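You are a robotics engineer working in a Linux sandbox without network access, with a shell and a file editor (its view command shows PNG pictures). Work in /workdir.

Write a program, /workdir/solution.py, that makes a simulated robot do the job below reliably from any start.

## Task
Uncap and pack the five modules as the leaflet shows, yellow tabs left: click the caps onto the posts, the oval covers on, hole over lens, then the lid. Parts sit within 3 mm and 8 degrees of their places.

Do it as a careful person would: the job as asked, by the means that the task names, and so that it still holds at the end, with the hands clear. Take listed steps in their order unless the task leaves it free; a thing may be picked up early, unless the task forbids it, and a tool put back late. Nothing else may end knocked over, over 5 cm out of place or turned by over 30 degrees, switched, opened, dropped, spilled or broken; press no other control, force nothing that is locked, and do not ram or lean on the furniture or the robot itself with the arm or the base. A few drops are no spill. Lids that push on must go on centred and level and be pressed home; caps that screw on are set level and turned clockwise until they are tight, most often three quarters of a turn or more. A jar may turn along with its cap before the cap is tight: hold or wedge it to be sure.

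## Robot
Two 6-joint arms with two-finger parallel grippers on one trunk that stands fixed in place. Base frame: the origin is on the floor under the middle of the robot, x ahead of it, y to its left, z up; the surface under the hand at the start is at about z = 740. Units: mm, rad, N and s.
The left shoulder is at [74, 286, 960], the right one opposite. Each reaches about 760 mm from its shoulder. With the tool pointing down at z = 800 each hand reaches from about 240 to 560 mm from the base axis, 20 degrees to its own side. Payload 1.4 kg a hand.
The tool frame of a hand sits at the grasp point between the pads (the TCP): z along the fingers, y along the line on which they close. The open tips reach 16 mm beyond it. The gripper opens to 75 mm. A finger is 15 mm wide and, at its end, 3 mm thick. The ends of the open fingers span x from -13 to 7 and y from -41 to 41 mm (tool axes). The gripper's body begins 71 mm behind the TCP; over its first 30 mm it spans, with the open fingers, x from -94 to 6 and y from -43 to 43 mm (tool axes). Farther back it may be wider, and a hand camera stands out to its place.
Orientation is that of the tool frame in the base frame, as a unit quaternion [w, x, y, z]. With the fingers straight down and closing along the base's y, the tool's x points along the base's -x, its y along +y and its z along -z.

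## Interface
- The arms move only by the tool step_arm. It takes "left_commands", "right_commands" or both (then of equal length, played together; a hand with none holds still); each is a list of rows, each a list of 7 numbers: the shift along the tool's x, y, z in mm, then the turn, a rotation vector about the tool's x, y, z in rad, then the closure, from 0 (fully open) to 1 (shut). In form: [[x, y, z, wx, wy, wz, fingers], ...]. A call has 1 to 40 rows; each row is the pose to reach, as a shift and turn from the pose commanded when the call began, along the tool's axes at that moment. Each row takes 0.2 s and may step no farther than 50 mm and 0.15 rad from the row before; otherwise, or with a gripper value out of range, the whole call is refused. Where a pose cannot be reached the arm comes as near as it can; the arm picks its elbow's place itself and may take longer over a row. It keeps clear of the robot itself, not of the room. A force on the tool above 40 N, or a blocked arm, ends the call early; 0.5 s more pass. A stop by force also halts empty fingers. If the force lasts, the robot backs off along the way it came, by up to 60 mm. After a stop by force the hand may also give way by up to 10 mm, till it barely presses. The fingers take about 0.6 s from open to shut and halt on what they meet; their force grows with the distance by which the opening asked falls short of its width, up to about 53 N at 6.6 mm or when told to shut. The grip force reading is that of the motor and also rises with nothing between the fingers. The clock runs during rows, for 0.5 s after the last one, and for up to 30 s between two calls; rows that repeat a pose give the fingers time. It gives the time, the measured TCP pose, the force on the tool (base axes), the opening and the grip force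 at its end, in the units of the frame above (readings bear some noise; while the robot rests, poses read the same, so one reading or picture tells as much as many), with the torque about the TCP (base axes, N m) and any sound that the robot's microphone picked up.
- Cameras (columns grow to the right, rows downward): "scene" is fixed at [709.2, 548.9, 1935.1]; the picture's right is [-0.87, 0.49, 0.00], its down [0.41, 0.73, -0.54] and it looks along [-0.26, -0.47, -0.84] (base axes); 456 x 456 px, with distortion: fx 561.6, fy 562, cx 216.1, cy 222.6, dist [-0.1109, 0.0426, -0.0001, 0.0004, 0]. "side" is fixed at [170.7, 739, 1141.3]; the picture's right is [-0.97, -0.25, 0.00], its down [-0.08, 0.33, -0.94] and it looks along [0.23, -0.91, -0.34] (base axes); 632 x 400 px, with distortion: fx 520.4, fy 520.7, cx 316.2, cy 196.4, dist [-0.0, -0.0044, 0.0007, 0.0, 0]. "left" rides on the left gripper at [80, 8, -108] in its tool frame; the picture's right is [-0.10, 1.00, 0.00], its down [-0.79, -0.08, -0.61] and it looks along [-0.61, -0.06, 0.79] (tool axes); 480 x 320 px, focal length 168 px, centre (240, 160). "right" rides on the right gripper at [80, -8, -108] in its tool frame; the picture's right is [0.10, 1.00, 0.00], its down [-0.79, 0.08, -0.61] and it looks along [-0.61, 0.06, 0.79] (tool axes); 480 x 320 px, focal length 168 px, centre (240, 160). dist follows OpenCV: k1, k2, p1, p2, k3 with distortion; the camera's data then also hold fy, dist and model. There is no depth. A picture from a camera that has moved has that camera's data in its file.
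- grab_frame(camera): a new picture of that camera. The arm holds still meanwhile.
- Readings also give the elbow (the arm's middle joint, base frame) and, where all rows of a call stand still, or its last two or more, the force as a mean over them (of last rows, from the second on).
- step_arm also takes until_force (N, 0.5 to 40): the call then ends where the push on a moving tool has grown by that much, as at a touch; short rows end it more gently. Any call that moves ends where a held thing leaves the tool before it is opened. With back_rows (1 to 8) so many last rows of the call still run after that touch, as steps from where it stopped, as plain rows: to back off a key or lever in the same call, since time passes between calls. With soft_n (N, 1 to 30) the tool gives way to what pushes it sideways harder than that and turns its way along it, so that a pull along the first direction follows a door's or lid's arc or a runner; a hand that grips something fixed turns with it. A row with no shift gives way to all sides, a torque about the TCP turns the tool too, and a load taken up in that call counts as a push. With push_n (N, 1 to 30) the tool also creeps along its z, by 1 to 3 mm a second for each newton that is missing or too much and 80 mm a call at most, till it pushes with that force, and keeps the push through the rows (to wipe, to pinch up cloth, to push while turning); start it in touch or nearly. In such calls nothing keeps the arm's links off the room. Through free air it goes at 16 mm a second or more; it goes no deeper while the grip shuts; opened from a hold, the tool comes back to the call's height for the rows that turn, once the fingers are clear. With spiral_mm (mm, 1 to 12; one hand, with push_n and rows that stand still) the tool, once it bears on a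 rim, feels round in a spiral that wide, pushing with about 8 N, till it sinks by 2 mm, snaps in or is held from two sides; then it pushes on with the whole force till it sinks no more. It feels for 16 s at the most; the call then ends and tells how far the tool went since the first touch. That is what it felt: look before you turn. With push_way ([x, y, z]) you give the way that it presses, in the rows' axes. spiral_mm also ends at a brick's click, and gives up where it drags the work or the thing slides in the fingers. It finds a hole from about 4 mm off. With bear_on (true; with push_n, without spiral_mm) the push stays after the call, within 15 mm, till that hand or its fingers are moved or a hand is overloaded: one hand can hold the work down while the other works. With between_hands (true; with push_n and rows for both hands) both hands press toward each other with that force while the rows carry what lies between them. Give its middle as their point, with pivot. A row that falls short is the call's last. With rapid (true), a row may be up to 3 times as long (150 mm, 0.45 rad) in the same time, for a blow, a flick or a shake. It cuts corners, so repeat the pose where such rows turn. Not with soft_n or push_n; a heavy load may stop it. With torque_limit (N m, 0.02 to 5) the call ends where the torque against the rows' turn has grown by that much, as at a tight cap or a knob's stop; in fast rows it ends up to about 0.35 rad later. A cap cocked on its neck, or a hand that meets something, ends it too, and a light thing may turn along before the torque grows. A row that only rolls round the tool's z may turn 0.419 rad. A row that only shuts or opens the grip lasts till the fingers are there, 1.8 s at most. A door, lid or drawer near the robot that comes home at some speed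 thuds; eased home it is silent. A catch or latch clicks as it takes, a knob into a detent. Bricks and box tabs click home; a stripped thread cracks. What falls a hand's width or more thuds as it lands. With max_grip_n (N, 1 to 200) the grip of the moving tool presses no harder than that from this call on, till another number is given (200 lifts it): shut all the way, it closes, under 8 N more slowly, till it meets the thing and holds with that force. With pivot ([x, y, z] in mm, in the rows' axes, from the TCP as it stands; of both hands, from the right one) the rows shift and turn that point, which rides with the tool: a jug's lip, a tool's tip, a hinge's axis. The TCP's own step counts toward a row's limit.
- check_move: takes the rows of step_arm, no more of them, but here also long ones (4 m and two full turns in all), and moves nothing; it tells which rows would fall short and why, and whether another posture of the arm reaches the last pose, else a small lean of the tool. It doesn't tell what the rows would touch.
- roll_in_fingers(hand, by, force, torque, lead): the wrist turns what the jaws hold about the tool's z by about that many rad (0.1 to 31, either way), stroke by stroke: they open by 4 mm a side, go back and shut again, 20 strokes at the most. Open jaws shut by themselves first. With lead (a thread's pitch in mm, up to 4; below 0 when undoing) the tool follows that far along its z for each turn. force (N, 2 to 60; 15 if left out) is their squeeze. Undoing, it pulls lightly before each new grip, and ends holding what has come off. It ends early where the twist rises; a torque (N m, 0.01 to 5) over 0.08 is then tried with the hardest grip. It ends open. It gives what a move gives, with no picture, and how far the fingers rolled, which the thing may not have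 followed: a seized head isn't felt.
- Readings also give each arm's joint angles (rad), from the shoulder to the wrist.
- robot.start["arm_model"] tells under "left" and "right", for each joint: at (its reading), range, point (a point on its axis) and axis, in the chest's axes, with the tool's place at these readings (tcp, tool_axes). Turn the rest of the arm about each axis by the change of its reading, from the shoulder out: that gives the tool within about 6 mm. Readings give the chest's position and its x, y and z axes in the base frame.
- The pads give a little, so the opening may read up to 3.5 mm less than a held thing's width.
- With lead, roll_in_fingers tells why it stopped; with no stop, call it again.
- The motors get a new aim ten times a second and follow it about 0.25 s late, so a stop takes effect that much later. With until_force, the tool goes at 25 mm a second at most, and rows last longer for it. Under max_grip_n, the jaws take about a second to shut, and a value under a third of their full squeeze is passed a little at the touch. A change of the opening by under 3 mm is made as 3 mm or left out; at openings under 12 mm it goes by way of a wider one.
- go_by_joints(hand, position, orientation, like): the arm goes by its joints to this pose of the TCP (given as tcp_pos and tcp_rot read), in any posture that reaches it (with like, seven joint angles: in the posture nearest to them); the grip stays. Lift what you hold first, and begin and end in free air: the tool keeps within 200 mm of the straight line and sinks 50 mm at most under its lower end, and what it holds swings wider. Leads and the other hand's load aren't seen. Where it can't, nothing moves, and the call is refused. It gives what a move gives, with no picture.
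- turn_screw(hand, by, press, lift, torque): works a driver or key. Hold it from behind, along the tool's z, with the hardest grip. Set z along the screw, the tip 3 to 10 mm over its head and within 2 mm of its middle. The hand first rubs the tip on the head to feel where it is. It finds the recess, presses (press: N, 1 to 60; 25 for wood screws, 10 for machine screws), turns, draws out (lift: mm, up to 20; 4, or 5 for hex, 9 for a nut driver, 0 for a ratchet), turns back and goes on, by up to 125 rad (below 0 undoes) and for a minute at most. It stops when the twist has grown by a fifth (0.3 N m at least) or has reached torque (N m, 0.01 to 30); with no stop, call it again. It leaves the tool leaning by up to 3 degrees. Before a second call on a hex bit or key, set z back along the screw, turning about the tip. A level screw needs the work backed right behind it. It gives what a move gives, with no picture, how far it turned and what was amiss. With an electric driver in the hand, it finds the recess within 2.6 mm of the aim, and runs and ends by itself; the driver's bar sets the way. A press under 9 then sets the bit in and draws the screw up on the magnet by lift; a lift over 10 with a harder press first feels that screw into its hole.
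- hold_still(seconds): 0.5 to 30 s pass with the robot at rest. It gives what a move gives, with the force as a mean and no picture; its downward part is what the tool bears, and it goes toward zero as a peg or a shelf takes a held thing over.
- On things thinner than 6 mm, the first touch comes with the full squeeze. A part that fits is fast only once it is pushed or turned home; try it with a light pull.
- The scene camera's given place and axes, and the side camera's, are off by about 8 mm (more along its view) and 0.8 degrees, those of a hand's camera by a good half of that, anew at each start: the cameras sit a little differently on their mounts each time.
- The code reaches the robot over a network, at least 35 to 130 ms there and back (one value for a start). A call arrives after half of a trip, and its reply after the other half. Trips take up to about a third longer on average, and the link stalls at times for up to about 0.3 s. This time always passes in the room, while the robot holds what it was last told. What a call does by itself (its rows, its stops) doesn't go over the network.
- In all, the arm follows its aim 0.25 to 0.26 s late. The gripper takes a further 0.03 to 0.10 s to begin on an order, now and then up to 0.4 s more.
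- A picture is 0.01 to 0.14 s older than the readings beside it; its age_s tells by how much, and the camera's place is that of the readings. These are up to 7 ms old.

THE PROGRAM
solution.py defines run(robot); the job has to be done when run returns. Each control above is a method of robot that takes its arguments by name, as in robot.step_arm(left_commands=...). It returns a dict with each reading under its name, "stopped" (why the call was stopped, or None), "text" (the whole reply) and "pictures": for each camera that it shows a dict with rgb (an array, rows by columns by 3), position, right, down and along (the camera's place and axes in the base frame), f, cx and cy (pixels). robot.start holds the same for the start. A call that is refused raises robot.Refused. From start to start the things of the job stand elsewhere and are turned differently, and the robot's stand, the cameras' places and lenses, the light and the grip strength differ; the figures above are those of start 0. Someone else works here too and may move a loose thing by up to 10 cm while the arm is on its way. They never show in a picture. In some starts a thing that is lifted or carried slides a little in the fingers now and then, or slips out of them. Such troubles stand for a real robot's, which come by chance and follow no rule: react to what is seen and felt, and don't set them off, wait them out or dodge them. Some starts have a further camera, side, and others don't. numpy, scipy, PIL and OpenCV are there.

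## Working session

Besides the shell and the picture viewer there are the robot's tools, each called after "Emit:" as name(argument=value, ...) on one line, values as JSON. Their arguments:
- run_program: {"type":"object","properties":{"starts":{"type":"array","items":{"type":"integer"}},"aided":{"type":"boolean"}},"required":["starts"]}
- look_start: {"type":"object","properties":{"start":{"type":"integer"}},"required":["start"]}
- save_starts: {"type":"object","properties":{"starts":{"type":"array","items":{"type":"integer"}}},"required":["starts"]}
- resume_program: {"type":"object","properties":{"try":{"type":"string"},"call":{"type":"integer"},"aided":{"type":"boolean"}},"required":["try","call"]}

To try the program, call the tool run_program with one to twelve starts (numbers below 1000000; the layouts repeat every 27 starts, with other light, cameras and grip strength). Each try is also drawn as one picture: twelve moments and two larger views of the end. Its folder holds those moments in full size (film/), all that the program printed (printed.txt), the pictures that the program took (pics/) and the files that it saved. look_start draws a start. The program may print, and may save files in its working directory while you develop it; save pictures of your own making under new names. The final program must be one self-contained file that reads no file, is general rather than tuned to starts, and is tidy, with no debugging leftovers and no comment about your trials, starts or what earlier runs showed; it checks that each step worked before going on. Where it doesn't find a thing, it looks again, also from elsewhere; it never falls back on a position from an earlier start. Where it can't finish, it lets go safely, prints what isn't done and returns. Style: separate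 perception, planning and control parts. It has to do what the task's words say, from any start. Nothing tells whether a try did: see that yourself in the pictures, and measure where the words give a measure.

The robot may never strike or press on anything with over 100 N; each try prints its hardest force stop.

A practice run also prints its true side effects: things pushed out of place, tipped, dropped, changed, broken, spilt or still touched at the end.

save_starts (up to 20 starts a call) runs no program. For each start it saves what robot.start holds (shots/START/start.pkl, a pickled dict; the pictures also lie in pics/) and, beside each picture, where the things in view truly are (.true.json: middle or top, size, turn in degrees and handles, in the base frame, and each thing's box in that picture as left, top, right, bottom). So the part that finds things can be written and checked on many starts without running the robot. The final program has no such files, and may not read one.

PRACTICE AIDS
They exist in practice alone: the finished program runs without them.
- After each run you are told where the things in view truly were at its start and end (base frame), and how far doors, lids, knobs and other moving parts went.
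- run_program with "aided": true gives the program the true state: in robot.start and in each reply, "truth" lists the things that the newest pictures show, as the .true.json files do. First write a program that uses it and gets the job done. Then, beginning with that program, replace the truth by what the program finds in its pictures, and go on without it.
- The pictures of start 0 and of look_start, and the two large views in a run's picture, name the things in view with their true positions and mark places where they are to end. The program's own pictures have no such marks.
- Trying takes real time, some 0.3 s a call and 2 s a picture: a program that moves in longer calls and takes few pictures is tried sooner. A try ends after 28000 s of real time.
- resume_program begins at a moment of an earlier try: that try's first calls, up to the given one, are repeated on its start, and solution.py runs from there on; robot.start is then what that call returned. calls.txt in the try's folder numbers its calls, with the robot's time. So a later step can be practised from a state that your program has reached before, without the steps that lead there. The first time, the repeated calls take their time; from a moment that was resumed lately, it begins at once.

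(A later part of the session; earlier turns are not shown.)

```bash
cd /workdir && cat src/a_geometry.py src/b_shapes.py
```

```text
"""Uncap five camera modules and pack them in a blister, as the leaflet shows.

The file has five parts: geometry, the shapes of the things, perception, planning and
control. Lengths are in mm and angles in rad; a pose is a 4 x 4 matrix in the base frame.
"""
import itertools

import cv2
import numpy as np
from scipy.spatial.transform import Rotation

# ======================================================================================
# Geometry
# ======================================================================================

DEG = np.pi / 180
UP = np.array([0.0, 0.0, 1.0])
FINGERS_DOWN = np.diag([-1.0, 1.0, -1.0])


def skew(v):
    v = np.asarray(v, float)
    m = np.zeros(v.shape[:-1] + (3, 3))
    m[..., 2, 1], m[..., 0, 2], m[..., 1, 0] = v[..., 0], v[..., 1], v[..., 2]
    return m - np.swapaxes(m, -1, -2)


def rotation(vector):
    """Rotation matrices of one or many rotation vectors."""
    vector = np.asarray(vector, float)
    angle = np.linalg.norm(vector, axis=-1)[..., None, None]
    k = skew(vector)
    return np.eye(3) + np.sinc(angle / np.pi) * k + 0.5 * np.sinc(angle / (2 * np.pi)) ** 2 * k @ k


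def rotation_vector(matrix):
    return Rotation.from_matrix(matrix).as_rotvec()


def pose(position=(0.0, 0.0, 0.0), axes=None):
    position = np.asarray(position, float)
    axes = np.eye(3) if axes is None else np.asarray(axes, float)
    result = np.zeros(np.broadcast_shapes(position.shape[:-1], axes.shape[:-2]) + (4, 4))
    result[..., :3, :3], result[..., :3, 3], result[..., 3, 3] = axes, position, 1.0
    return result


def flat_pose(x, y, z, yaw=0.0):
    return pose([x, y, z], rotation([0.0, 0.0, yaw]))


def inverse(frame):
    axes = np.swapaxes(frame[..., :3, :3], -1, -2)
    return pose(-(axes @ frame[..., :3, 3:])[..., 0], axes)


def apply(frame, points):
    return np.asarray(points, float) @ np.swapaxes(frame[..., :3, :3], -1, -2) + (
        frame[..., None, :3, 3] if frame.ndim > 2 else frame[:3, 3])


def step_pose(step):
    """The pose of a step: a shift and a rotation vector."""
    step = np.asarray(step, float)
    return pose(step[..., :3], rotation(step[..., 3:]))


def pose_step(frame):
    return np.concatenate([frame[..., :3, 3], rotation_vector(frame[..., :3, :3])], axis=-1)


def shifted(frame, shift):
    result = frame.copy()
    result[..., :3, 3] += shift
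    return result


def raised(frame, height):
    return shifted(frame, height * UP)


def between(a, b, share):
    """Poses on the straight way from a to b."""
    share = np.asarray(share, float)[..., None]
    turn = rotation_vector(a[:3, :3].T @ b[:3, :3])
    return pose(a[:3, 3] + share * (b[:3, 3] - a[:3, 3]), a[:3, :3] @ rotation(share * turn))


def yaw_of(frame):
    return np.arctan2(frame[1, 0] - frame[0, 1], frame[0, 0] + frame[1, 1])


def tilt_of(frame):
    return np.arccos(np.clip(frame[2, 2], -1, 1))


def wrap(angle, period=2 * np.pi):
    return (angle + period / 2) % period - period / 2


def nearest_rotation(matrix):
    u, _, v = np.linalg.svd(np.asarray(matrix, float))
    return u @ v


def tool_axes(yaw=0.0, lean=0.0):
    """Fingers down, turned by yaw, and leaning so that the tips point away from the camera."""
    return rotation([0.0, 0.0, yaw]) @ rotation([0.0, -lean, 0.0]) @ FINGERS_DOWN


class Chain:
    """The kinematics of one arm; all methods take one posture or an array of them."""

    JOINTS = [0, 1, 3, 4, 5, 6]
    SHOULDER = (20.0, 40.9)                     # from the foot: outward and up
    UPPER, FORE, KNUCKLE = 264.0, 252.26, 73.9  # lengths of the links
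    STRAIGHT = 0.2401                           # the reading of a straight elbow
    WRIST = (-44.05, 0.0, -166.4)               # where the last two axes cross, in the tool frame

    def __init__(self, start, side):
        model = start["arm_model"][side]
        chest = pose(start["chest position"], nearest_rotation(np.transpose(start["chest axes"])))
        self.home = np.array(model["at"])[self.JOINTS]
        self.low, self.high = np.array(model["range"])[self.JOINTS].T
        self.points = apply(chest, np.array(model["point"])[self.JOINTS])
        axes = np.array(model["axis"])[self.JOINTS] @ chest[:3, :3].T
        self.axes = axes / np.linalg.norm(axes, axis=1, keepdims=True)
        self.tool = chest @ pose(model["tcp"], nearest_rotation(np.transpose(model["tool_axes"])))
        self.base = self.points[0]
        self.mirror = 1 if side == "left" else -1

    def frames(self, q):
        """The tool's pose, and the joints' points and axes."""
        turns = rotation((np.asarray(q, float) - self.home)[..., None] * self.axes)
        links = pose(self.points - (turns @ self.points[..., None])[..., 0], turns)
        moved, points, axes = links[..., 0, :, :], [], []
        for j in range(6):
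            if j:
                moved = moved @ links[..., j, :, :]
            points.append(moved[..., :3, :3] @ self.points[j] + moved[..., :3, 3])
            axes.append(moved[..., :3, :3] @ self.axes[j])
        return moved @ self.tool, np.stack(points, -2), np.stack(axes, -2)

    def forward(self, q):
        return self.frames(q)[0]

    def jacobian(self, q):
        tool, points, axes = self.frames(q)
        sweep = np.cross(axes, tool[..., None, :3, 3] - points)
        return tool, np.swapaxes(np.concatenate([sweep, axes], -1), -1, -2)

    def posture(self, goal):
        """Joint angles for the goal in closed form, and by how much the arm is too short."""
        wrist = apply(goal, [self.WRIST])[..., 0, :] - self.base
        azimuth = np.arctan2(wrist[..., 1], wrist[..., 0])
        axes = rotation(-azimuth[..., None] * UP) @ goal[..., :3, :3]
        pitch = np.arctan2(axes[..., 0, 2], axes[..., 2, 2]) % (2 * np.pi)
        sway = np.arcsin(np.clip(axes[..., 1, 2], -1, 1))
        out = np.hypot(wrist[..., 0], wrist[..., 1]) - self.SHOULDER[0] - self.KNUCKLE * np.sin(pitch)
        up = wrist[..., 2] - self.SHOULDER[1] - self.KNUCKLE * np.cos(pitch)
        stretch = np.hypot(out, up)
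        bend = np.arccos(np.clip((stretch ** 2 - self.UPPER ** 2 - self.FORE ** 2) / (2 * self.UPPER * self.FORE), -1, 1))
        lift = np.arctan2(out, up) - np.arctan2(self.FORE * np.sin(bend), self.UPPER + self.FORE * np.cos(bend))
        elbow = bend + self.STRAIGHT
        unrolled = rotation((pitch - np.pi)[..., None] * [0, 1, 0]) @ rotation(sway[..., None] * [1, 0, 0]) @ FINGERS_DOWN
        rolled = np.swapaxes(unrolled, -1, -2) @ axes
        roll = np.arctan2(-rolled[..., 1, 0], rolled[..., 0, 0])
        q = np.stack([-self.mirror * azimuth, lift, elbow, pitch - lift - elbow,
                      np.pi / 2 + self.mirror * sway, self.mirror * roll], -1)
        return q, np.maximum(stretch - self.UPPER - self.FORE, 0)

    def solve(self, goal):
        """Exact joint angles for the goal, and by how much the arm is too short."""
        q, short = self.posture(goal)
        scale = np.array([1, 1, 1, 200, 200, 200.0])
        for _ in range(2):
            tool, jacobian = self.jacobian(q)
            turn = rotation_vector(goal[..., :3, :3] @ np.swapaxes(tool[..., :3, :3], -1, -2))
            error = np.concatenate([goal[..., :3, 3] - tool[..., :3, 3], turn], -1) * scale
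            weighted = np.swapaxes(jacobian * scale[:, None], -1, -2)
            normal = weighted @ np.swapaxes(weighted, -1, -2) + 25.0 * np.eye(6)
            q = q + np.linalg.solve(normal, weighted @ error[..., None])[..., 0] * (short == 0)[..., None]
        return q, short

    def margin(self, q):
        """How far the posture is from the joints' stops and from a straight elbow."""
        low = np.where(np.arange(6) == 2, self.STRAIGHT + 0.15, self.low)
        return np.minimum(q - low, self.high - q).min(-1)


# ======================================================================================
# Shapes of the things, each in its own frame with z = 0 at its foot
# ======================================================================================

GREY, BLUE, VALUE = range(3)          # the picture channel in which an outline shows best
DARK, BRIGHT, EITHER = 1, -1, 0       # how the inside of an outline compares with the outside


def rounded_box(half_x, half_y, radius, spacing, centre=(0.0, 0.0)):
    """Points and outward normals, anticlockwise round a box with round corners."""
    points, normals = [], []
    for k in range(4):
        turn = rotation([0, 0, k * np.pi / 2])[:2, :2]
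        a, b = ((half_x, half_y), (half_y, half_x))[k % 2]
        count = int(round(2 * (b - radius) / spacing))
        for y in (b - radius) * ((2 * np.arange(count) + 1) / max(count, 1) - 1):
            points.append(turn @ [a, y])
            normals.append(turn[:, 0])
        count = int(round(radius * np.pi / 2 / spacing))
        for angle in (np.arange(count) + 0.5) / max(count, 1) * np.pi / 2:
            normal = np.array([np.cos(angle), np.sin(angle)])
            points.append(turn @ ([a - radius, b - radius] + radius * normal))
            normals.append(turn @ normal)
    return np.array(points) + centre, np.array(normals)


def circle(radius, spacing, centre=(0.0, 0.0)):
    return rounded_box(radius, radius, radius, spacing, centre)


def polygon(corners, spacing):
    points, normals = [], []
    for a, b in zip(np.array(corners), np.roll(corners, -1, axis=0)):
        length = np.linalg.norm(b - a)
        count = max(1, int(round(length / spacing)))
        points += [a + (b - a) * (k + 0.5) / count for k in range(count)]
        normals += [np.array([b[1] - a[1], a[0] - b[0]]) / length] * count
    return np.array(points), np.array(normals)


class Outline:
    """A closed line drawn through several heights; rings are pairs of inset and height."""

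    def __init__(self, line, rings, channel, polarity, top_only=False, walls=False):
        self.xy, self.normal = line
        self.inset, self.height = np.array(rings, float).T
        self.channel, self.polarity = channel, polarity
        self.top_only, self.walls = top_only, walls

    def ring_points(self, ring):
        ring = np.broadcast_to(ring, len(self.xy))
        return np.column_stack([self.xy - self.normal * self.inset[ring, None], self.height[ring]])

    def corners(self):
        return np.vstack([self.ring_points(k) for k in range(len(self.height))])

    def silhouette(self, eye):
        """Points and tangents of the outline as it is seen from the eye."""
        away = ((self.xy - eye[:2]) * self.normal).sum(1)
        ring = np.arctan2(away[:, None] - self.inset, eye[2] - self.height).argmax(1)
        points = self.ring_points(ring)
        tangents = np.column_stack([-self.normal[:, 1], self.normal[:, 0], np.zeros(len(ring))])
        keep = (ring == 0) if self.top_only else np.ones(len(ring), bool)
        points, tangents = [points[keep]], [tangents[keep]]
        if self.walls:
            low, high = self.height[self.inset == 0].min(), self.height[self.inset == 0].max()
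            heights = np.arange(low + 1.0, high - 0.5, 2.0)
            for k in np.flatnonzero(away * np.roll(away, -1) < 0):
                after = (k + 1) % len(away)
                xy = self.xy[k] + (self.xy[after] - self.xy[k]) * away[k] / (away[k] - away[after])
                points.append(np.column_stack([np.tile(xy, (len(heights), 1)), heights]))
                tangents.append(np.tile(UP * np.sign(away[after]), (len(heights), 1)))
        return np.vstack(points), np.vstack(tangents)


class Shape:
    def __init__(self, *outlines):
        self.outlines = outlines
        self.corners = np.vstack([outline.corners() for outline in outlines])

    def edges(self, eye):
        parts = [outline.silhouette(eye) for outline in self.outlines]
        counts = [len(points) for points, _ in parts]
        return (np.vstack([points for points, _ in parts]), np.vstack([tangents for _, tangents in parts]),
                np.repeat([outline.channel for outline in self.outlines], counts),
                np.repeat([outline.polarity for outline in self.outlines], counts))


class FingerShape:
    """The outline of both fingers in the tool frame, as the hand's own camera sees it."""

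    OUTER_Z = [14.5, 8, 0, -8, -14, -20, -26, -32, -37, -42, -46]
    OUTER_Y = [1.73, 3.03, 4.44, 5.78, 7.34, 9.98, 12.44, 14.97, 17.07, 19.16, 20.82]
    INNER_Z = [14, 8, 0, -8, -18, -28]
    INNER_X = [-7.66, -13.14, -19.75, -24.71, -31.18, -37.49]
    TIP_Z = 16.0

    def __init__(self, width):
        self.width = width

    def edges(self, eye):
        points, tangents = [], []
        for side in (-1, 1):
            outer = np.column_stack([np.full(11, 6.5), side * (self.width / 2 + np.array(self.OUTER_Y)), self.OUTER_Z])
            inner = np.column_stack([self.INNER_X, np.full(6, side * self.width / 2), self.INNER_Z])
            for line, sense in ((outer, -side), (inner, side)):
                for a, b in zip(line[:-1], line[1:]):
                    points += [a + (b - a) * (k + 0.5) / 4 for k in range(4)]
                    tangents += [sense * (b - a) / np.linalg.norm(b - a)] * 4
            points.append([5.5, side * (self.width / 2 + 1.2), self.TIP_Z])
            tangents.append([0.0, -1.0, 0.0])
        return np.array(points), np.array(tangents), np.full(len(points), VALUE), np.full(len(points), DARK)


def gripper_hulls(width):
    """Convex pieces of the gripper, in the tool frame, for a given opening."""
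    tip = [(6.6, 0, 16), (6.6, 2, 16), (-7, 0, 16), (-7, 2, 16)]
    middle = [(6.6, 0, -13), (6.6, 7.2, -13), (-28, 0, -13), (-28, 4, -13)]
    root = [(6.6, 0, -70), (6.6, 23, -70), (6.6, 22, -48), (-94, 0, -66), (-94, 12, -70), (-52, 0, -45)]
    hulls = [(np.array(piece, float) + [0, width / 2, 0]) * [1, side, 1]
             for side in (-1, 1) for piece in (tip + middle, middle + root)]
    half = max(45.0, width / 2 + 23)
    return hulls + [np.array(list(itertools.product((-94, 6.6), (-half, half), (-63, -100))), float)]


TABLE_Z = 740.0
PLATE_TOP = 8.0
POST_PITCH = 45.0
POST_TOP = 24.0
NEST_X = -75.0


def bracket_outline(side):
    inner_x, inner_y, wall, leg = 17.62, 85.02, 4.88, 14.03
    outer_x, outer_y, end = inner_x + wall, inner_y + wall, inner_y - leg
    corners = [(-outer_x, end), (-inner_x, end), (-inner_x, inner_y), (inner_x, inner_y),
               (inner_x, end), (outer_x, end), (outer_x, outer_y), (-outer_x, outer_y)]
    return Outline(polygon(side * np.array(corners) + [NEST_X, 0], 5.0),
                   [(0, PLATE_TOP + 5.0), (0, PLATE_TOP)], GREY, DARK)


def post_outline(k):
    return Outline(circle(12.62, 3.2, (0, POST_PITCH * (k - 2))),
                   [(4.1, PLATE_TOP + 17.85), (1.88, PLATE_TOP + 15.6), (0, PLATE_TOP + 9.1), (0, PLATE_TOP)],
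                   BLUE, DARK, walls=True)


PLATE_RIM = Outline(rounded_box(67.64, 118.62, 0, 12.0, (-41.25, 0)), [(0, PLATE_TOP), (0, 0)], GREY, BRIGHT,
                    top_only=True)
BARE_PLATE = Shape(PLATE_RIM, bracket_outline(1), bracket_outline(-1), *map(post_outline, range(5)))
CAPPED_MODULE = Shape(Outline(circle(12.15, 2.0), [(2.65, 21.4), (0.1, 17.0), (0, 16.0), (0, 0)], VALUE, DARK, walls=True),
                      Outline(circle(6.82, 2.0), [(0, 21.4)], GREY, BRIGHT))
CAP = Shape(Outline(circle(12.15, 2.0), [(2.65, 10.4), (0.1, 6.0), (0, 5.0), (0, 0)], VALUE, DARK, walls=True),
            Outline(circle(6.82, 2.0), [(0, 10.4)], GREY, BRIGHT))
FINGERS = FingerShape(75.0)
```

```bash
cd /workdir && cat src/c_vision.py
```

```text
# ======================================================================================
# Perception: pictures, and fitting shapes to them
# ======================================================================================

GAMMA = 2.2


def shade(light):
    """The picture's value for an amount of light."""
    return 255 * np.maximum(light, 0) ** (1 / GAMMA)


def sample(image, uv):
    """The image's values at any array of pixel positions."""
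    flat = np.asarray(uv, np.float32).reshape(-1, 2)
    padded = np.zeros((-(-len(flat) // 1024) * 1024, 2), np.float32)
    padded[:len(flat)] = flat
    if not len(flat):
        return np.zeros(np.shape(uv)[:-1] + image.shape[2:], image.dtype)
    values = cv2.remap(image, padded.reshape(-1, 1024, 2), None, cv2.INTER_CUBIC, borderMode=cv2.BORDER_REPLICATE)
    return values.reshape((-1,) + image.shape[2:])[:len(flat)].reshape(np.shape(uv)[:-1] + image.shape[2:])


def picture_pose(picture):
    return pose(picture["position"], nearest_rotation(np.transpose([picture[k] for k in ("right", "down", "along")])))


class Shot:
    """A picture without distortion, the pose of its camera, and the pixels that are hidden."""

    def __init__(self, picture, camera=None):
        self.camera = picture_pose(picture) if camera is None else camera
        self.focal = np.array([picture["f"], picture.get("fy", picture["f"])])
        self.centre = np.array([picture["cx"], picture["cy"]]) - 0.5
        rgb = np.ascontiguousarray(picture["rgb"], np.uint8)
        if "dist" in picture:
            matrix = np.array([[self.focal[0], 0, self.centre[0]], [0, self.focal[1], self.centre[1]], [0, 0, 1]])
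            rgb = cv2.undistort(rgb, matrix, np.array(picture["dist"], float))
        self.rgb = rgb.astype(np.float32)
        light = (self.rgb / 255) ** GAMMA
        self.channels = [light.mean(2), light[..., 2].copy(), light.max(2)]
        self.hidden = np.zeros(rgb.shape[:2], np.uint8)

    @property
    def eye(self):
        return self.camera[:3, 3]

    def pixels(self, local):
        return local[..., :2] / np.maximum(local[..., 2:], 5.0) * self.focal + self.centre

    def project(self, points):
        return self.pixels(apply(inverse(self.camera), points))

    def on_plane(self, uv, height):
        local = (np.asarray(uv, float) - self.centre) / self.focal
        rays = np.concatenate([local, np.ones(local.shape[:-1] + (1,))], -1) @ self.camera[:3, :3].T
        return self.eye + rays * (height - self.eye[2]) / np.minimum(rays[..., 2:], -1e-3)

    def masked(self, hulls, margin=2):
        """The same shot with these convex bodies hidden as well."""
        shot = Shot.__new__(Shot)
        shot.__dict__.update(self.__dict__)
        mask = np.zeros_like(self.hidden)
        for hull in hulls:
            uv = np.round(np.clip(self.project(hull), -4000, 4000)).astype(np.int32)
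            cv2.fillConvexPoly(mask, cv2.convexHull(uv), 1)
        if margin:
            mask = cv2.dilate(mask, cv2.getStructuringElement(cv2.MORPH_ELLIPSE, (2 * margin + 1,) * 2))
        shot.hidden = self.hidden | mask
        return shot

    def sees(self, uv):
        ij = np.round(uv).astype(int)
        size = np.array(self.hidden.shape[::-1])
        inside = ((ij >= 3) & (ij < size - 3)).all(-1)
        ij = np.clip(ij, 0, size - 1)
        return inside & (self.hidden[ij[..., 1], ij[..., 0]] == 0)

    def edge_pixels(self, frame, points, tangents):
        """Where edges of a thing at this pose (or these poses) lie, and their outward normals."""
        relative = inverse(self.camera) @ frame
        local = apply(relative, points)
        normal = np.cross(local, tangents @ np.swapaxes(relative[..., :3, :3], -1, -2))[..., :2]
        return self.pixels(local), normal / (np.linalg.norm(normal, axis=-1, keepdims=True) + 1e-9), local


def find_edges(image, uv, normals, reach, polarity):
    """The offset and the height of the clearest step in brightness along each normal."""
    offsets = np.arange(-reach - 1, reach + 1.01, 0.5)
    lines = uv[:, None] + offsets[:, None] * normals[:, None]
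    sideways = (normals[:, ::-1] * [1, -1])[:, None]
    profile = sample(image, np.stack([lines - sideways, lines, lines + sideways])).mean(0)
    slope, offsets = profile[:, 2:] - profile[:, :-2], offsets[1:-1]
    slope = np.where(polarity[:, None] == EITHER, np.abs(slope), slope * polarity[:, None])
    height = np.abs(shade(profile[:, 2:]) - shade(profile[:, :-2])) * (slope > 0)
    peak = np.zeros(slope.shape, bool)
    peak[:, 1:-1] = (slope[:, 1:-1] >= slope[:, :-2]) & (slope[:, 1:-1] > slope[:, 2:])
    merit = np.where(peak, height, 0) * np.exp(-0.5 * (offsets / reach) ** 2)
    k, rows = merit.argmax(1).clip(1, len(offsets) - 2), np.arange(len(uv))
    before, best, after = slope[rows, k - 1], slope[rows, k], slope[rows, k + 1]
    found = merit.max(1) > 0
    offset = offsets[k] + 0.25 * (before - after) / np.minimum(before - 2 * best + after, -1e-12)
    return np.where(found, offset, 0), np.where(found, height[rows, k], 0)


def contrast(shot, shape, frames, blur=1.2, limit=0.4):
    """For each pose, how well the shape's edges lie on steps in brightness."""
    eye = apply(inverse(frames[len(frames) // 2]), shot.eye)
    points, tangents, channel, polarity = shape.edges(eye)
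    uv, normals, _ = shot.edge_pixels(frames, points, tangents)
    steps = np.zeros(uv.shape[:2], np.float32)
    for k in np.unique(channel):
        image = cv2.GaussianBlur(np.log(shade(shot.channels[k]) + 15), (0, 0), blur)
        here, stride = uv[:, channel == k], normals[:, channel == k] * 1.3 * blur
        steps[:, channel == k] = sample(image, here + stride) - sample(image, here - stride)
    steps = np.clip(np.where(polarity == EITHER, np.abs(steps), steps * polarity), -limit, limit)
    seen = shot.sees(uv)
    return (steps * seen).sum(1) / np.maximum(seen.sum(1), 0.5 * len(points))


def best_pose(shot, shape, frames, **options):
    return frames[contrast(shot, shape, frames, **options).argmax()]


def grid(*ranges):
    return np.stack(np.meshgrid(*ranges, indexing="ij"), -1).reshape(-1, len(ranges))


def span(half, step):
    count = int(round(half / step))
    return np.arange(-count, count + 1) * step


class Fit:
    """A shape's pose as found in a shot; information is about a step in the thing's own frame."""

    def __init__(self, frame, information, matched, visible):
        self.pose, self.information, self.matched = frame, information, matched
        self.share = matched / max(visible, 1)


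def fit_shape(shot, shape, start, spread, expected=None, reaches=(4, 2.5, 1.5), faintest=5.0):
    """Move a shape from the start pose onto the picture's edges.

    spread holds the standard deviations of a step from the expected pose, in the thing's frame.
    """
    expected = start if expected is None else expected
    prior = np.diag(1 / np.square(spread)) if np.ndim(spread) == 1 else np.linalg.inv(spread)
    frame = start
    for reach in reaches:
        points, tangents, channel, polarity = shape.edges(apply(inverse(frame), shot.eye))
        uv, normals, _ = shot.edge_pixels(frame, points, tangents)
        seen = shot.sees(uv)
        offset, height = np.zeros(len(uv)), np.zeros(len(uv))
        for k in np.unique(channel[seen]):
            pick = seen & (channel == k)
            offset[pick], height[pick] = find_edges(shot.channels[k], uv[pick], normals[pick], reach, polarity[pick])
        target = uv + offset[:, None] * normals
        clear = (height > faintest) * np.minimum(1, height / (3 * faintest))
        for scale in np.array([0.6, 0.4, 0.3, 0.3]) * reach:
            relative = inverse(shot.camera) @ frame
            local = apply(relative, points)
            error = ((shot.pixels(local) - target) * normals).sum(1)
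            depth = np.maximum(local[:, 2:], 5.0)
            across = normals * shot.focal / depth
            pull = np.column_stack([across, -(across * local[:, :2] / depth).sum(1)]) @ relative[:3, :3]
            jacobian = np.hstack([pull, np.cross(points, pull)])
            weight = clear / (1 + (error / scale) ** 2) ** 2 / 0.4 ** 2
            information = jacobian.T @ (jacobian * weight[:, None])
            gradient = jacobian.T @ (weight * error) + prior @ pose_step(inverse(expected) @ frame)
            frame = frame @ step_pose(-np.linalg.solve(information + prior, gradient))
    return Fit(frame, information, int(((clear > 0) & (np.abs(error) < 0.7)).sum()), int(seen.sum()))


def find_mount(picture, tool):
    """The hand camera's true pose in the tool frame, from the outline of the open fingers."""
    nominal = inverse(tool) @ picture_pose(picture)
    shot = Shot(picture, np.eye(4))
    expected = inverse(nominal)
    start = best_pose(shot, FINGERS, pose(grid(span(10, 2), span(10, 2), span(20, 4))) @ expected, blur=1.5)
    fit = fit_shape(shot, FINGERS, start, [6, 6, 6, 0.006, 0.006, 0.006], expected, (4, 3, 2, 1.5))
    return inverse(fit.pose), fit.share


def blobs(mask, smallest):
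    count, _, stats, centres = cv2.connectedComponentsWithStats(mask.astype(np.uint8))
    return [(centres[k], stats[k, 4]) for k in range(1, count) if stats[k, 4] >= smallest]


def yellowness(rgb):
    red, green, blue = np.moveaxis(rgb, -1, 0)
    return (np.minimum(red, 1.15 * green) - blue) / (red + 20)


def guess_plate(shots):
    """The plate's rough pose, from its row of five yellow posts, or None."""
    row = POST_PITCH * np.arange(-2, 3)
    best, best_score = None, 2.5
    for shot in shots:
        found = [shot.on_plane(uv, TABLE_Z + 17)[:2] for uv, _ in blobs(yellowness(shot.rgb) > 0.42, 15)]
        found = np.array([xy for xy in found if 200 < xy[0] < 750 and abs(xy[1]) < 450]).reshape(-1, 2)
        for a, b in itertools.permutations(found, 2):
            gaps = round(np.linalg.norm(b - a) / POST_PITCH)
            along = (b - a) / np.linalg.norm(b - a)
            if not 2 <= gaps <= 4 or along[1] < 0.7:
                continue
            posts = a + (row[:, None] - row[0]) * (b - a) / (gaps * POST_PITCH)
            miss = np.linalg.norm(posts[:, None] - found, axis=2).min(1)
            score = np.exp(-(miss / 8) ** 2).sum() - abs(np.linalg.norm(b - a) / gaps - POST_PITCH) / 10
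            if score > best_score:
                best, best_score = flat_pose(*posts[2], TABLE_Z, np.arctan2(-along[0], along[1])), score
    return best


def search_plate(shot, shape, expected):
    """The plate's pose in a shot whose camera may be off by several degrees."""
    frame = expected
    for turn, roll, depth, step, blur in ((0.26, 0.12, 0.0, 0.02, 2.5), (0.03, 0.06, 24.0, 0.01, 1.5)):
        steps = grid([0], [0], span(depth, 8.0), span(turn, step), span(turn, step), span(roll, 2 * step))
        frame = best_pose(shot, shape, shot.camera @ step_pose(steps) @ inverse(shot.camera) @ frame, blur=blur)
    return fit_shape(shot, shape, frame, [20, 20, 20, 0.1, 0.1, 0.1], reaches=(7, 5, 3, 2, 1.5))
```

```bash
cd /workdir && cat src/d_arm.py src/z_dev.py
```

```text
# ======================================================================================
# Control: the arms, their calibration and their friction
# ======================================================================================

class Calibration:
    """A Kalman filter for the plate's pose and for what parts an arm's readings from the truth."""

    OFFSET, SAG, PLAY, FLANGE, DRIFT, SHIFT = (slice(6 * k, 6 * k + 6) for k in range(6))
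    MEAN = np.r_[np.array([0, -15, 0, 20, 0, 0, 0, 12, 0, 35, 15, 0, 4.1, 2.0, 0.5, 1.6, 1.9, 1.2]) * 1e-3, np.zeros(15)]
    SPREAD = np.r_[np.array([8, 20, 20, 70, 60, 60, 0.1, 8, 12, 20, 15, 0.1, 0.5, 0.4, 0.3, 0.5, 0.5, 0.3]) * 1e-3,
                   0.6, 0.4, 0.6, 0.004, 0.004, 0.004, np.array([0.7, 0.7, 0.9, 1.5, 1.5, 1.0]) * 1e-3, 4, 4, 3]

    def __init__(self):
        self.state = np.r_[np.zeros(3), self.MEAN, self.MEAN]
        self.covariance = np.diag(np.r_[30, 30, 0.03, self.SPREAD, self.SPREAD] ** 2)

    def part(self, side):
        first = 3 + len(self.MEAN) * (side == "right")
        return slice(first, first + len(self.MEAN))

    def plate(self, state=None):
        state = self.state if state is None else state
        zero = np.zeros(state.shape[:-1])
        return pose(np.stack([state[..., 0], state[..., 1], zero + TABLE_Z], -1),
                    rotation(np.stack([zero, zero, state[..., 2]], -1)))

    def set_plate(self, frame):
        self.state[:3] = frame[0, 3], frame[1, 3], yaw_of(frame)

    def forget_drift(self, side, distance):
        """What was learnt of one spot fades as the hand leaves it."""
        keep = np.exp(-distance / 120.0)
        index = np.arange(len(self.state))[self.part(side)][self.DRIFT]
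        self.state[index] *= keep
        self.covariance[index] *= keep
        self.covariance[:, index] *= keep
        self.covariance[index, index] += (1 - keep ** 2) * self.SPREAD[self.DRIFT] ** 2

    def update(self, predict, seen, information):
        """Take in a relative pose that was seen; predict gives that pose for an array of states."""
        noise = np.linalg.inv(information + np.diag([1e-4] * 3 + [1.0] * 3))
        noise += np.diag([0.08, 0.08, 0.08, 4e-4, 4e-4, 4e-4]) ** 2
        steps = np.sqrt(np.diag(self.covariance)) * 1e-2 + 1e-9
        state = self.state
        for _ in range(3):
            errors = pose_step(inverse(seen) @ predict(np.vstack([state, state + np.diag(steps)])))
            jacobian = ((errors[1:] - errors[0]) / steps[:, None]).T
            surprise = errors[0] + jacobian @ (self.state - state)
            doubt = np.linalg.inv(jacobian @ self.covariance @ jacobian.T + noise)
            gain = self.covariance @ jacobian.T @ doubt
            state = self.state - gain @ surprise
        distance = np.sqrt(surprise @ doubt @ surprise)
        if distance < 14:
            self.state = state
            self.covariance = self.covariance - gain @ jacobian @ self.covariance
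            self.covariance = (self.covariance + self.covariance.T) / 2
        return distance


class Link:
    """The calls to the robot, with the newest readings."""

    def __init__(self, robot):
        self.robot, self.reading, self.arms = robot, robot.start, []

    def call(self, name, **arguments):
        reply = getattr(self.robot, name)(**arguments)
        if "left_tcp_pos" in reply:
            self.reading = reply
            for arm in self.arms:
                arm.read(reply)
        return reply

    def picture(self, camera):
        return self.call("grab_frame", camera=camera)["pictures"][camera]


class Arm:
    """One arm, moved by true poses of its tool: it makes up for friction, play and offsets."""

    OPEN = 75.0
    MIDDLE = np.array([0.0, 0.45, 1.6, 1.09, np.pi / 2, 0.0])

    def __init__(self, link, side, calibration):
        self.link, self.side, self.calibration = link, side, calibration
        self.chain = Chain(link.reading, side)
        self.q, self.slack = self.chain.home.copy(), np.zeros(6)
        self.lag = {1: np.array([8, 25, 13, 20, 17, 14]) * 1e-3, -1: np.array([8, 33, 18, 20, 17, 14]) * 1e-3}
        self.closure, self.mount = 0.0, None
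        self.read(link.reading)
        self.aim_q = self.q.copy()
        link.arms.append(self)

    # ---- where the arm is

    def read(self, reply):
        w, x, y, z = reply[self.side + "_tcp_rot"]
        self.read_pose = pose(reply[self.side + "_tcp_pos"], Rotation.from_quat([x, y, z, w]).as_matrix())
        q = np.array(reply[self.side + "_joint angles"])[Chain.JOINTS]
        tool, jacobian = self.chain.jacobian(q)
        shift = jacobian[:3]
        q = q + shift.T @ np.linalg.solve(shift @ shift.T + 4e4 * np.eye(3), self.read_pose[:3, 3] - tool[:3, 3])
        self.take_up_slack(q)
        self.width = reply[self.side + "_gripper_width"]
        self.force = np.array(reply[self.side + "_force"])

    def take_up_slack(self, q):
        play = np.maximum(self.parameters()[Calibration.PLAY], 2e-4)
        self.slack = np.clip(self.slack + (q - self.q) / play, -1, 1)
        self.q = q

    def parameters(self, state=None):
        return (self.calibration.state if state is None else state)[..., self.calibration.part(self.side)]

    def joint_error(self, q, slack, parameters):
        tool, points, axes = self.chain.frames(q)
        lever = apply(tool, np.array([[-44.0, 0.0, -130.0]])) - points
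        load = -np.cross(axes, lever)[..., 2] / 300
        return (parameters[..., Calibration.OFFSET] + parameters[..., Calibration.DRIFT]
                + parameters[..., Calibration.SAG] * load - parameters[..., Calibration.PLAY] * slack)

    def tool_at(self, q, slack, state=None):
        parameters = self.parameters(state)
        tool = self.chain.forward(q + self.joint_error(q, slack, parameters))
        return shifted(tool @ step_pose(parameters[..., Calibration.FLANGE]), self.base_shift(parameters))

    def base_shift(self, parameters):
        """Where the arm's foot has to be, given that the TCP reads nearly true in the middle posture."""
        true = self.chain.forward(self.MIDDLE + self.joint_error(self.MIDDLE, 0.0, parameters))
        return parameters[..., Calibration.SHIFT] + self.chain.forward(self.MIDDLE)[:3, 3] - true[..., :3, 3]

    @property
    def tool(self):
        return self.tool_at(self.q, self.slack)

    def joints_for(self, goal):
        """The readings at which the tool truly is at the goal, without play, and the miss."""
        parameters = self.parameters()
        goal = shifted(goal @ inverse(step_pose(parameters[Calibration.FLANGE])), -self.base_shift(parameters))
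        q, miss = self.chain.solve(goal)
        return q - self.joint_error(q, 0.0, parameters), miss

    def look(self):
        shot = Shot(self.link.picture(self.side), self.tool @ self.mount)
        return shot.masked([apply(self.tool, hull) for hull in gripper_hulls(self.width)])

    def learn_from_plate(self, shot, fit):
        def predict(states):
            return inverse(self.tool_at(self.q, self.slack, states) @ self.mount) @ self.calibration.plate(states)

        distance = self.calibration.update(predict, inverse(shot.camera) @ fit.pose, fit.information)
        shot.camera = self.tool @ self.mount
        return distance

    # ---- moving

    def rows(self, aims):
        steps = pose_step(inverse(self.chain.forward(self.aim_q)) @ self.chain.forward(aims))
        return [[*map(float, step), float(self.closure)] for step in steps]

    def send(self, aims, **options):
        """Command these joint angles, a row each."""
        aims = np.clip(np.atleast_2d(aims), self.chain.low + 0.002, self.chain.high - 0.002)
        before = self.tool
        for first in range(0, len(aims), 16):
            part = aims[first:first + 16] if len(aims) - first > 22 else aims[first:]
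            reply = self.link.call("step_arm", **{self.side + "_commands": self.rows(part)}, **options)
            self.aim_q = part[-1]
            if reply["stopped"] or len(part) != 16:
                break
        self.calibration.forget_drift(self.side, np.linalg.norm((self.tool - before)[:3] @ [100, 0, 0, 1]))
        return reply

    def go_by_joints(self, q):
        frame = self.chain.forward(q)
        x, y, z, w = Rotation.from_matrix(frame[:3, :3]).as_quat()
        self.link.call("go_by_joints", hand=self.side, position=frame[:3, 3].tolist(), orientation=[w, x, y, z])
        self.aim_q = np.array(q, float)

    def lead(self, direction):
        """How far the command has to be ahead of each joint to move it."""
        return np.where(direction > 0, self.lag[1], -self.lag[-1]) * np.abs(direction)

    def follow(self, path, rest=2, **options):
        """Move through postures given without play, leading each joint by its friction."""
        play = self.parameters()[Calibration.PLAY]
        here, ahead, slack, aims = self.q - play * self.slack, self.aim_q - self.q, self.slack, []
        for q in path:
            moving = np.abs(q - here) > 0.0012
            direction = np.sign(q - here) * moving
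            here, slack = np.where(moving, q, here), np.where(moving, direction, slack)
            ahead = np.where(moving, self.lead(direction), np.clip(ahead, -0.7 * self.lag[-1], 0.7 * self.lag[1]))
            aims.append(here + play * slack + ahead)
        reply = self.send(self.spaced(aims + aims[-1:] * rest), **options)
        self.slack = np.where(np.abs(path - path[-1]).max(0) > 0.02, slack, self.slack)
        return reply

    def spaced(self, aims):
        """The same way with rows added where a step would be too long."""
        result, last = [], self.aim_q
        for aim in aims:
            step = pose_step(inverse(self.chain.forward(last)) @ self.chain.forward(aim))
            count = int(max(np.linalg.norm(step[:3]) / 44, np.linalg.norm(step[3:]) / 0.135)) + 1
            result += [last + (aim - last) * (k + 1) / count for k in range(count)]
            last = aim
        return np.array(result)

    def move(self, goal, speed=150.0, rest=2, **options):
        """Take the tool along a straight line, easing in at the end."""
        step = pose_step(inverse(self.tool) @ goal)
        seconds = max(np.linalg.norm(step[:3]) / speed, np.linalg.norm(step[3:]) / 0.5)
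        count = int(np.ceil(1.3 * seconds / 0.2))
        share = 1 - (1 - np.arange(1, count + 1) / count) ** 1.4
        frames = between(self.tool, goal, share)
        return self.follow(self.joints_for(frames)[0], rest, **options)

    def swing(self, q, rest=2):
        """Go to a posture along a straight line in joint space."""
        count = int(np.abs(q - self.q).max() / 0.1) + 1
        return self.follow(self.q + (q - self.q) * (np.arange(1, count + 1) / count)[:, None], rest)

    def settle(self, goal, tolerance=0.4, tries=6):
        """Nudge the joints until the tool is at the goal; gives the distance that is left."""
        subsets = grid(*[[0, 1]] * 6)
        weight = np.array([1, 1, 0.7, 30, 30, 30])
        for _ in range(tries):
            tool = self.tool
            error = weight * np.r_[goal[:3, 3] - tool[:3, 3], rotation_vector(goal[:3, :3] @ tool[:3, :3].T)]
            if np.linalg.norm(error) < tolerance:
                break
            columns = (weight[:, None] * self.chain.jacobian(self.q)[1]) * subsets[:, None, :]
            rows = np.swapaxes(columns, 1, 2)
            changes = np.linalg.solve(rows @ columns + 25.0 * np.eye(6), (rows @ error)[..., None])
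            left = ((columns @ changes)[..., 0] - error) ** 2
            jitter = (columns * 0.0016) ** 2
            cost = left.sum(1) + jitter.sum((1, 2))
            change = changes[1 + cost[1:].argmin(), :, 0]
            self.nudge(change)
        return np.linalg.norm((goal - self.tool)[:3, 3])

    def nudge(self, change):
        direction = np.sign(change)
        play = self.parameters()[Calibration.PLAY]
        before, ahead = self.q, self.aim_q - self.q
        travel = change + play * (direction - self.slack) * (direction != 0)
        lead = np.where(direction != 0, direction * np.maximum(direction * ahead, np.abs(self.lead(direction))),
                        np.clip(ahead, -0.7 * self.lag[-1], 0.7 * self.lag[1]))
        self.send([before + travel + lead] * 2)
        moved = (self.q - before) * direction > 0.001
        for sense in (1, -1):
            self.lag[sense] += 0.3 * (moved & (direction == sense)) * (sense * (self.aim_q - self.q) - self.lag[sense])

    def set_width(self, width, **options):
        self.closure = float(np.clip(1 - width / self.OPEN, 0, 1))
        return self.send([self.aim_q] * 2, **options)


import pickle, time
np.set_printoptions(precision=2, suppress=True, linewidth=170)
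LOG = []
_out = open('dev.txt', 'w')
def dbg(*a): print(*a, file=_out, flush=True)
_call = Link.call
def _logged(self, name, **k):
    r = _call(self, name, **k); _logged.n += 1
    LOG.append(dict(n=_logged.n, name=name, args=k, reply=r, arms={a.side: dict(tool=a.tool, mount=a.mount, q=a.q.copy(), aim=a.aim_q.copy(), width=a.width) for a in self.arms}, plate=self.arms[0].calibration.plate() if self.arms else None))
    extra = [l for l in r['text'].split('\n') if not l.startswith(('left_', 'right_', 'chest', 'time_s', 'taken', 'left joints', 'right joints', 'truth'))]
    if extra or r['stopped']: dbg('   #', _logged.n, name, r['stopped'], extra)
    return r
_logged.n = 0
Link.call = _logged
def save_log(): pickle.dump(LOG, open('log.pkl', 'wb'))
def truths(link, name):
    return [t for t in link.reading.get('truth', {}) if name in t['name']]
def checkpoint(link, **v):
    robot, link.robot = link.robot, None
    pickle.dump((link, v), open('ck%d.pkl' % _logged.n, 'wb')); link.robot = robot; dbg('checkpoint', _logged.n)
def restore(robot, run, n):
    import glob
    link, v = pickle.load(open(glob.glob(f'/workdir/runs/{run}*/ck{n}.pkl')[0], 'rb'))
    link.robot = robot; _logged.n = n
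    return link, v
import sys as _sys, types as _types
_m = _types.ModuleType('sol'); _sys.modules['sol'] = _m
for _k, _v in list(globals().items()):
    if isinstance(_v, type) and _v.__module__ == __name__: _v.__module__ = 'sol'; setattr(_m, _k, _v)
```

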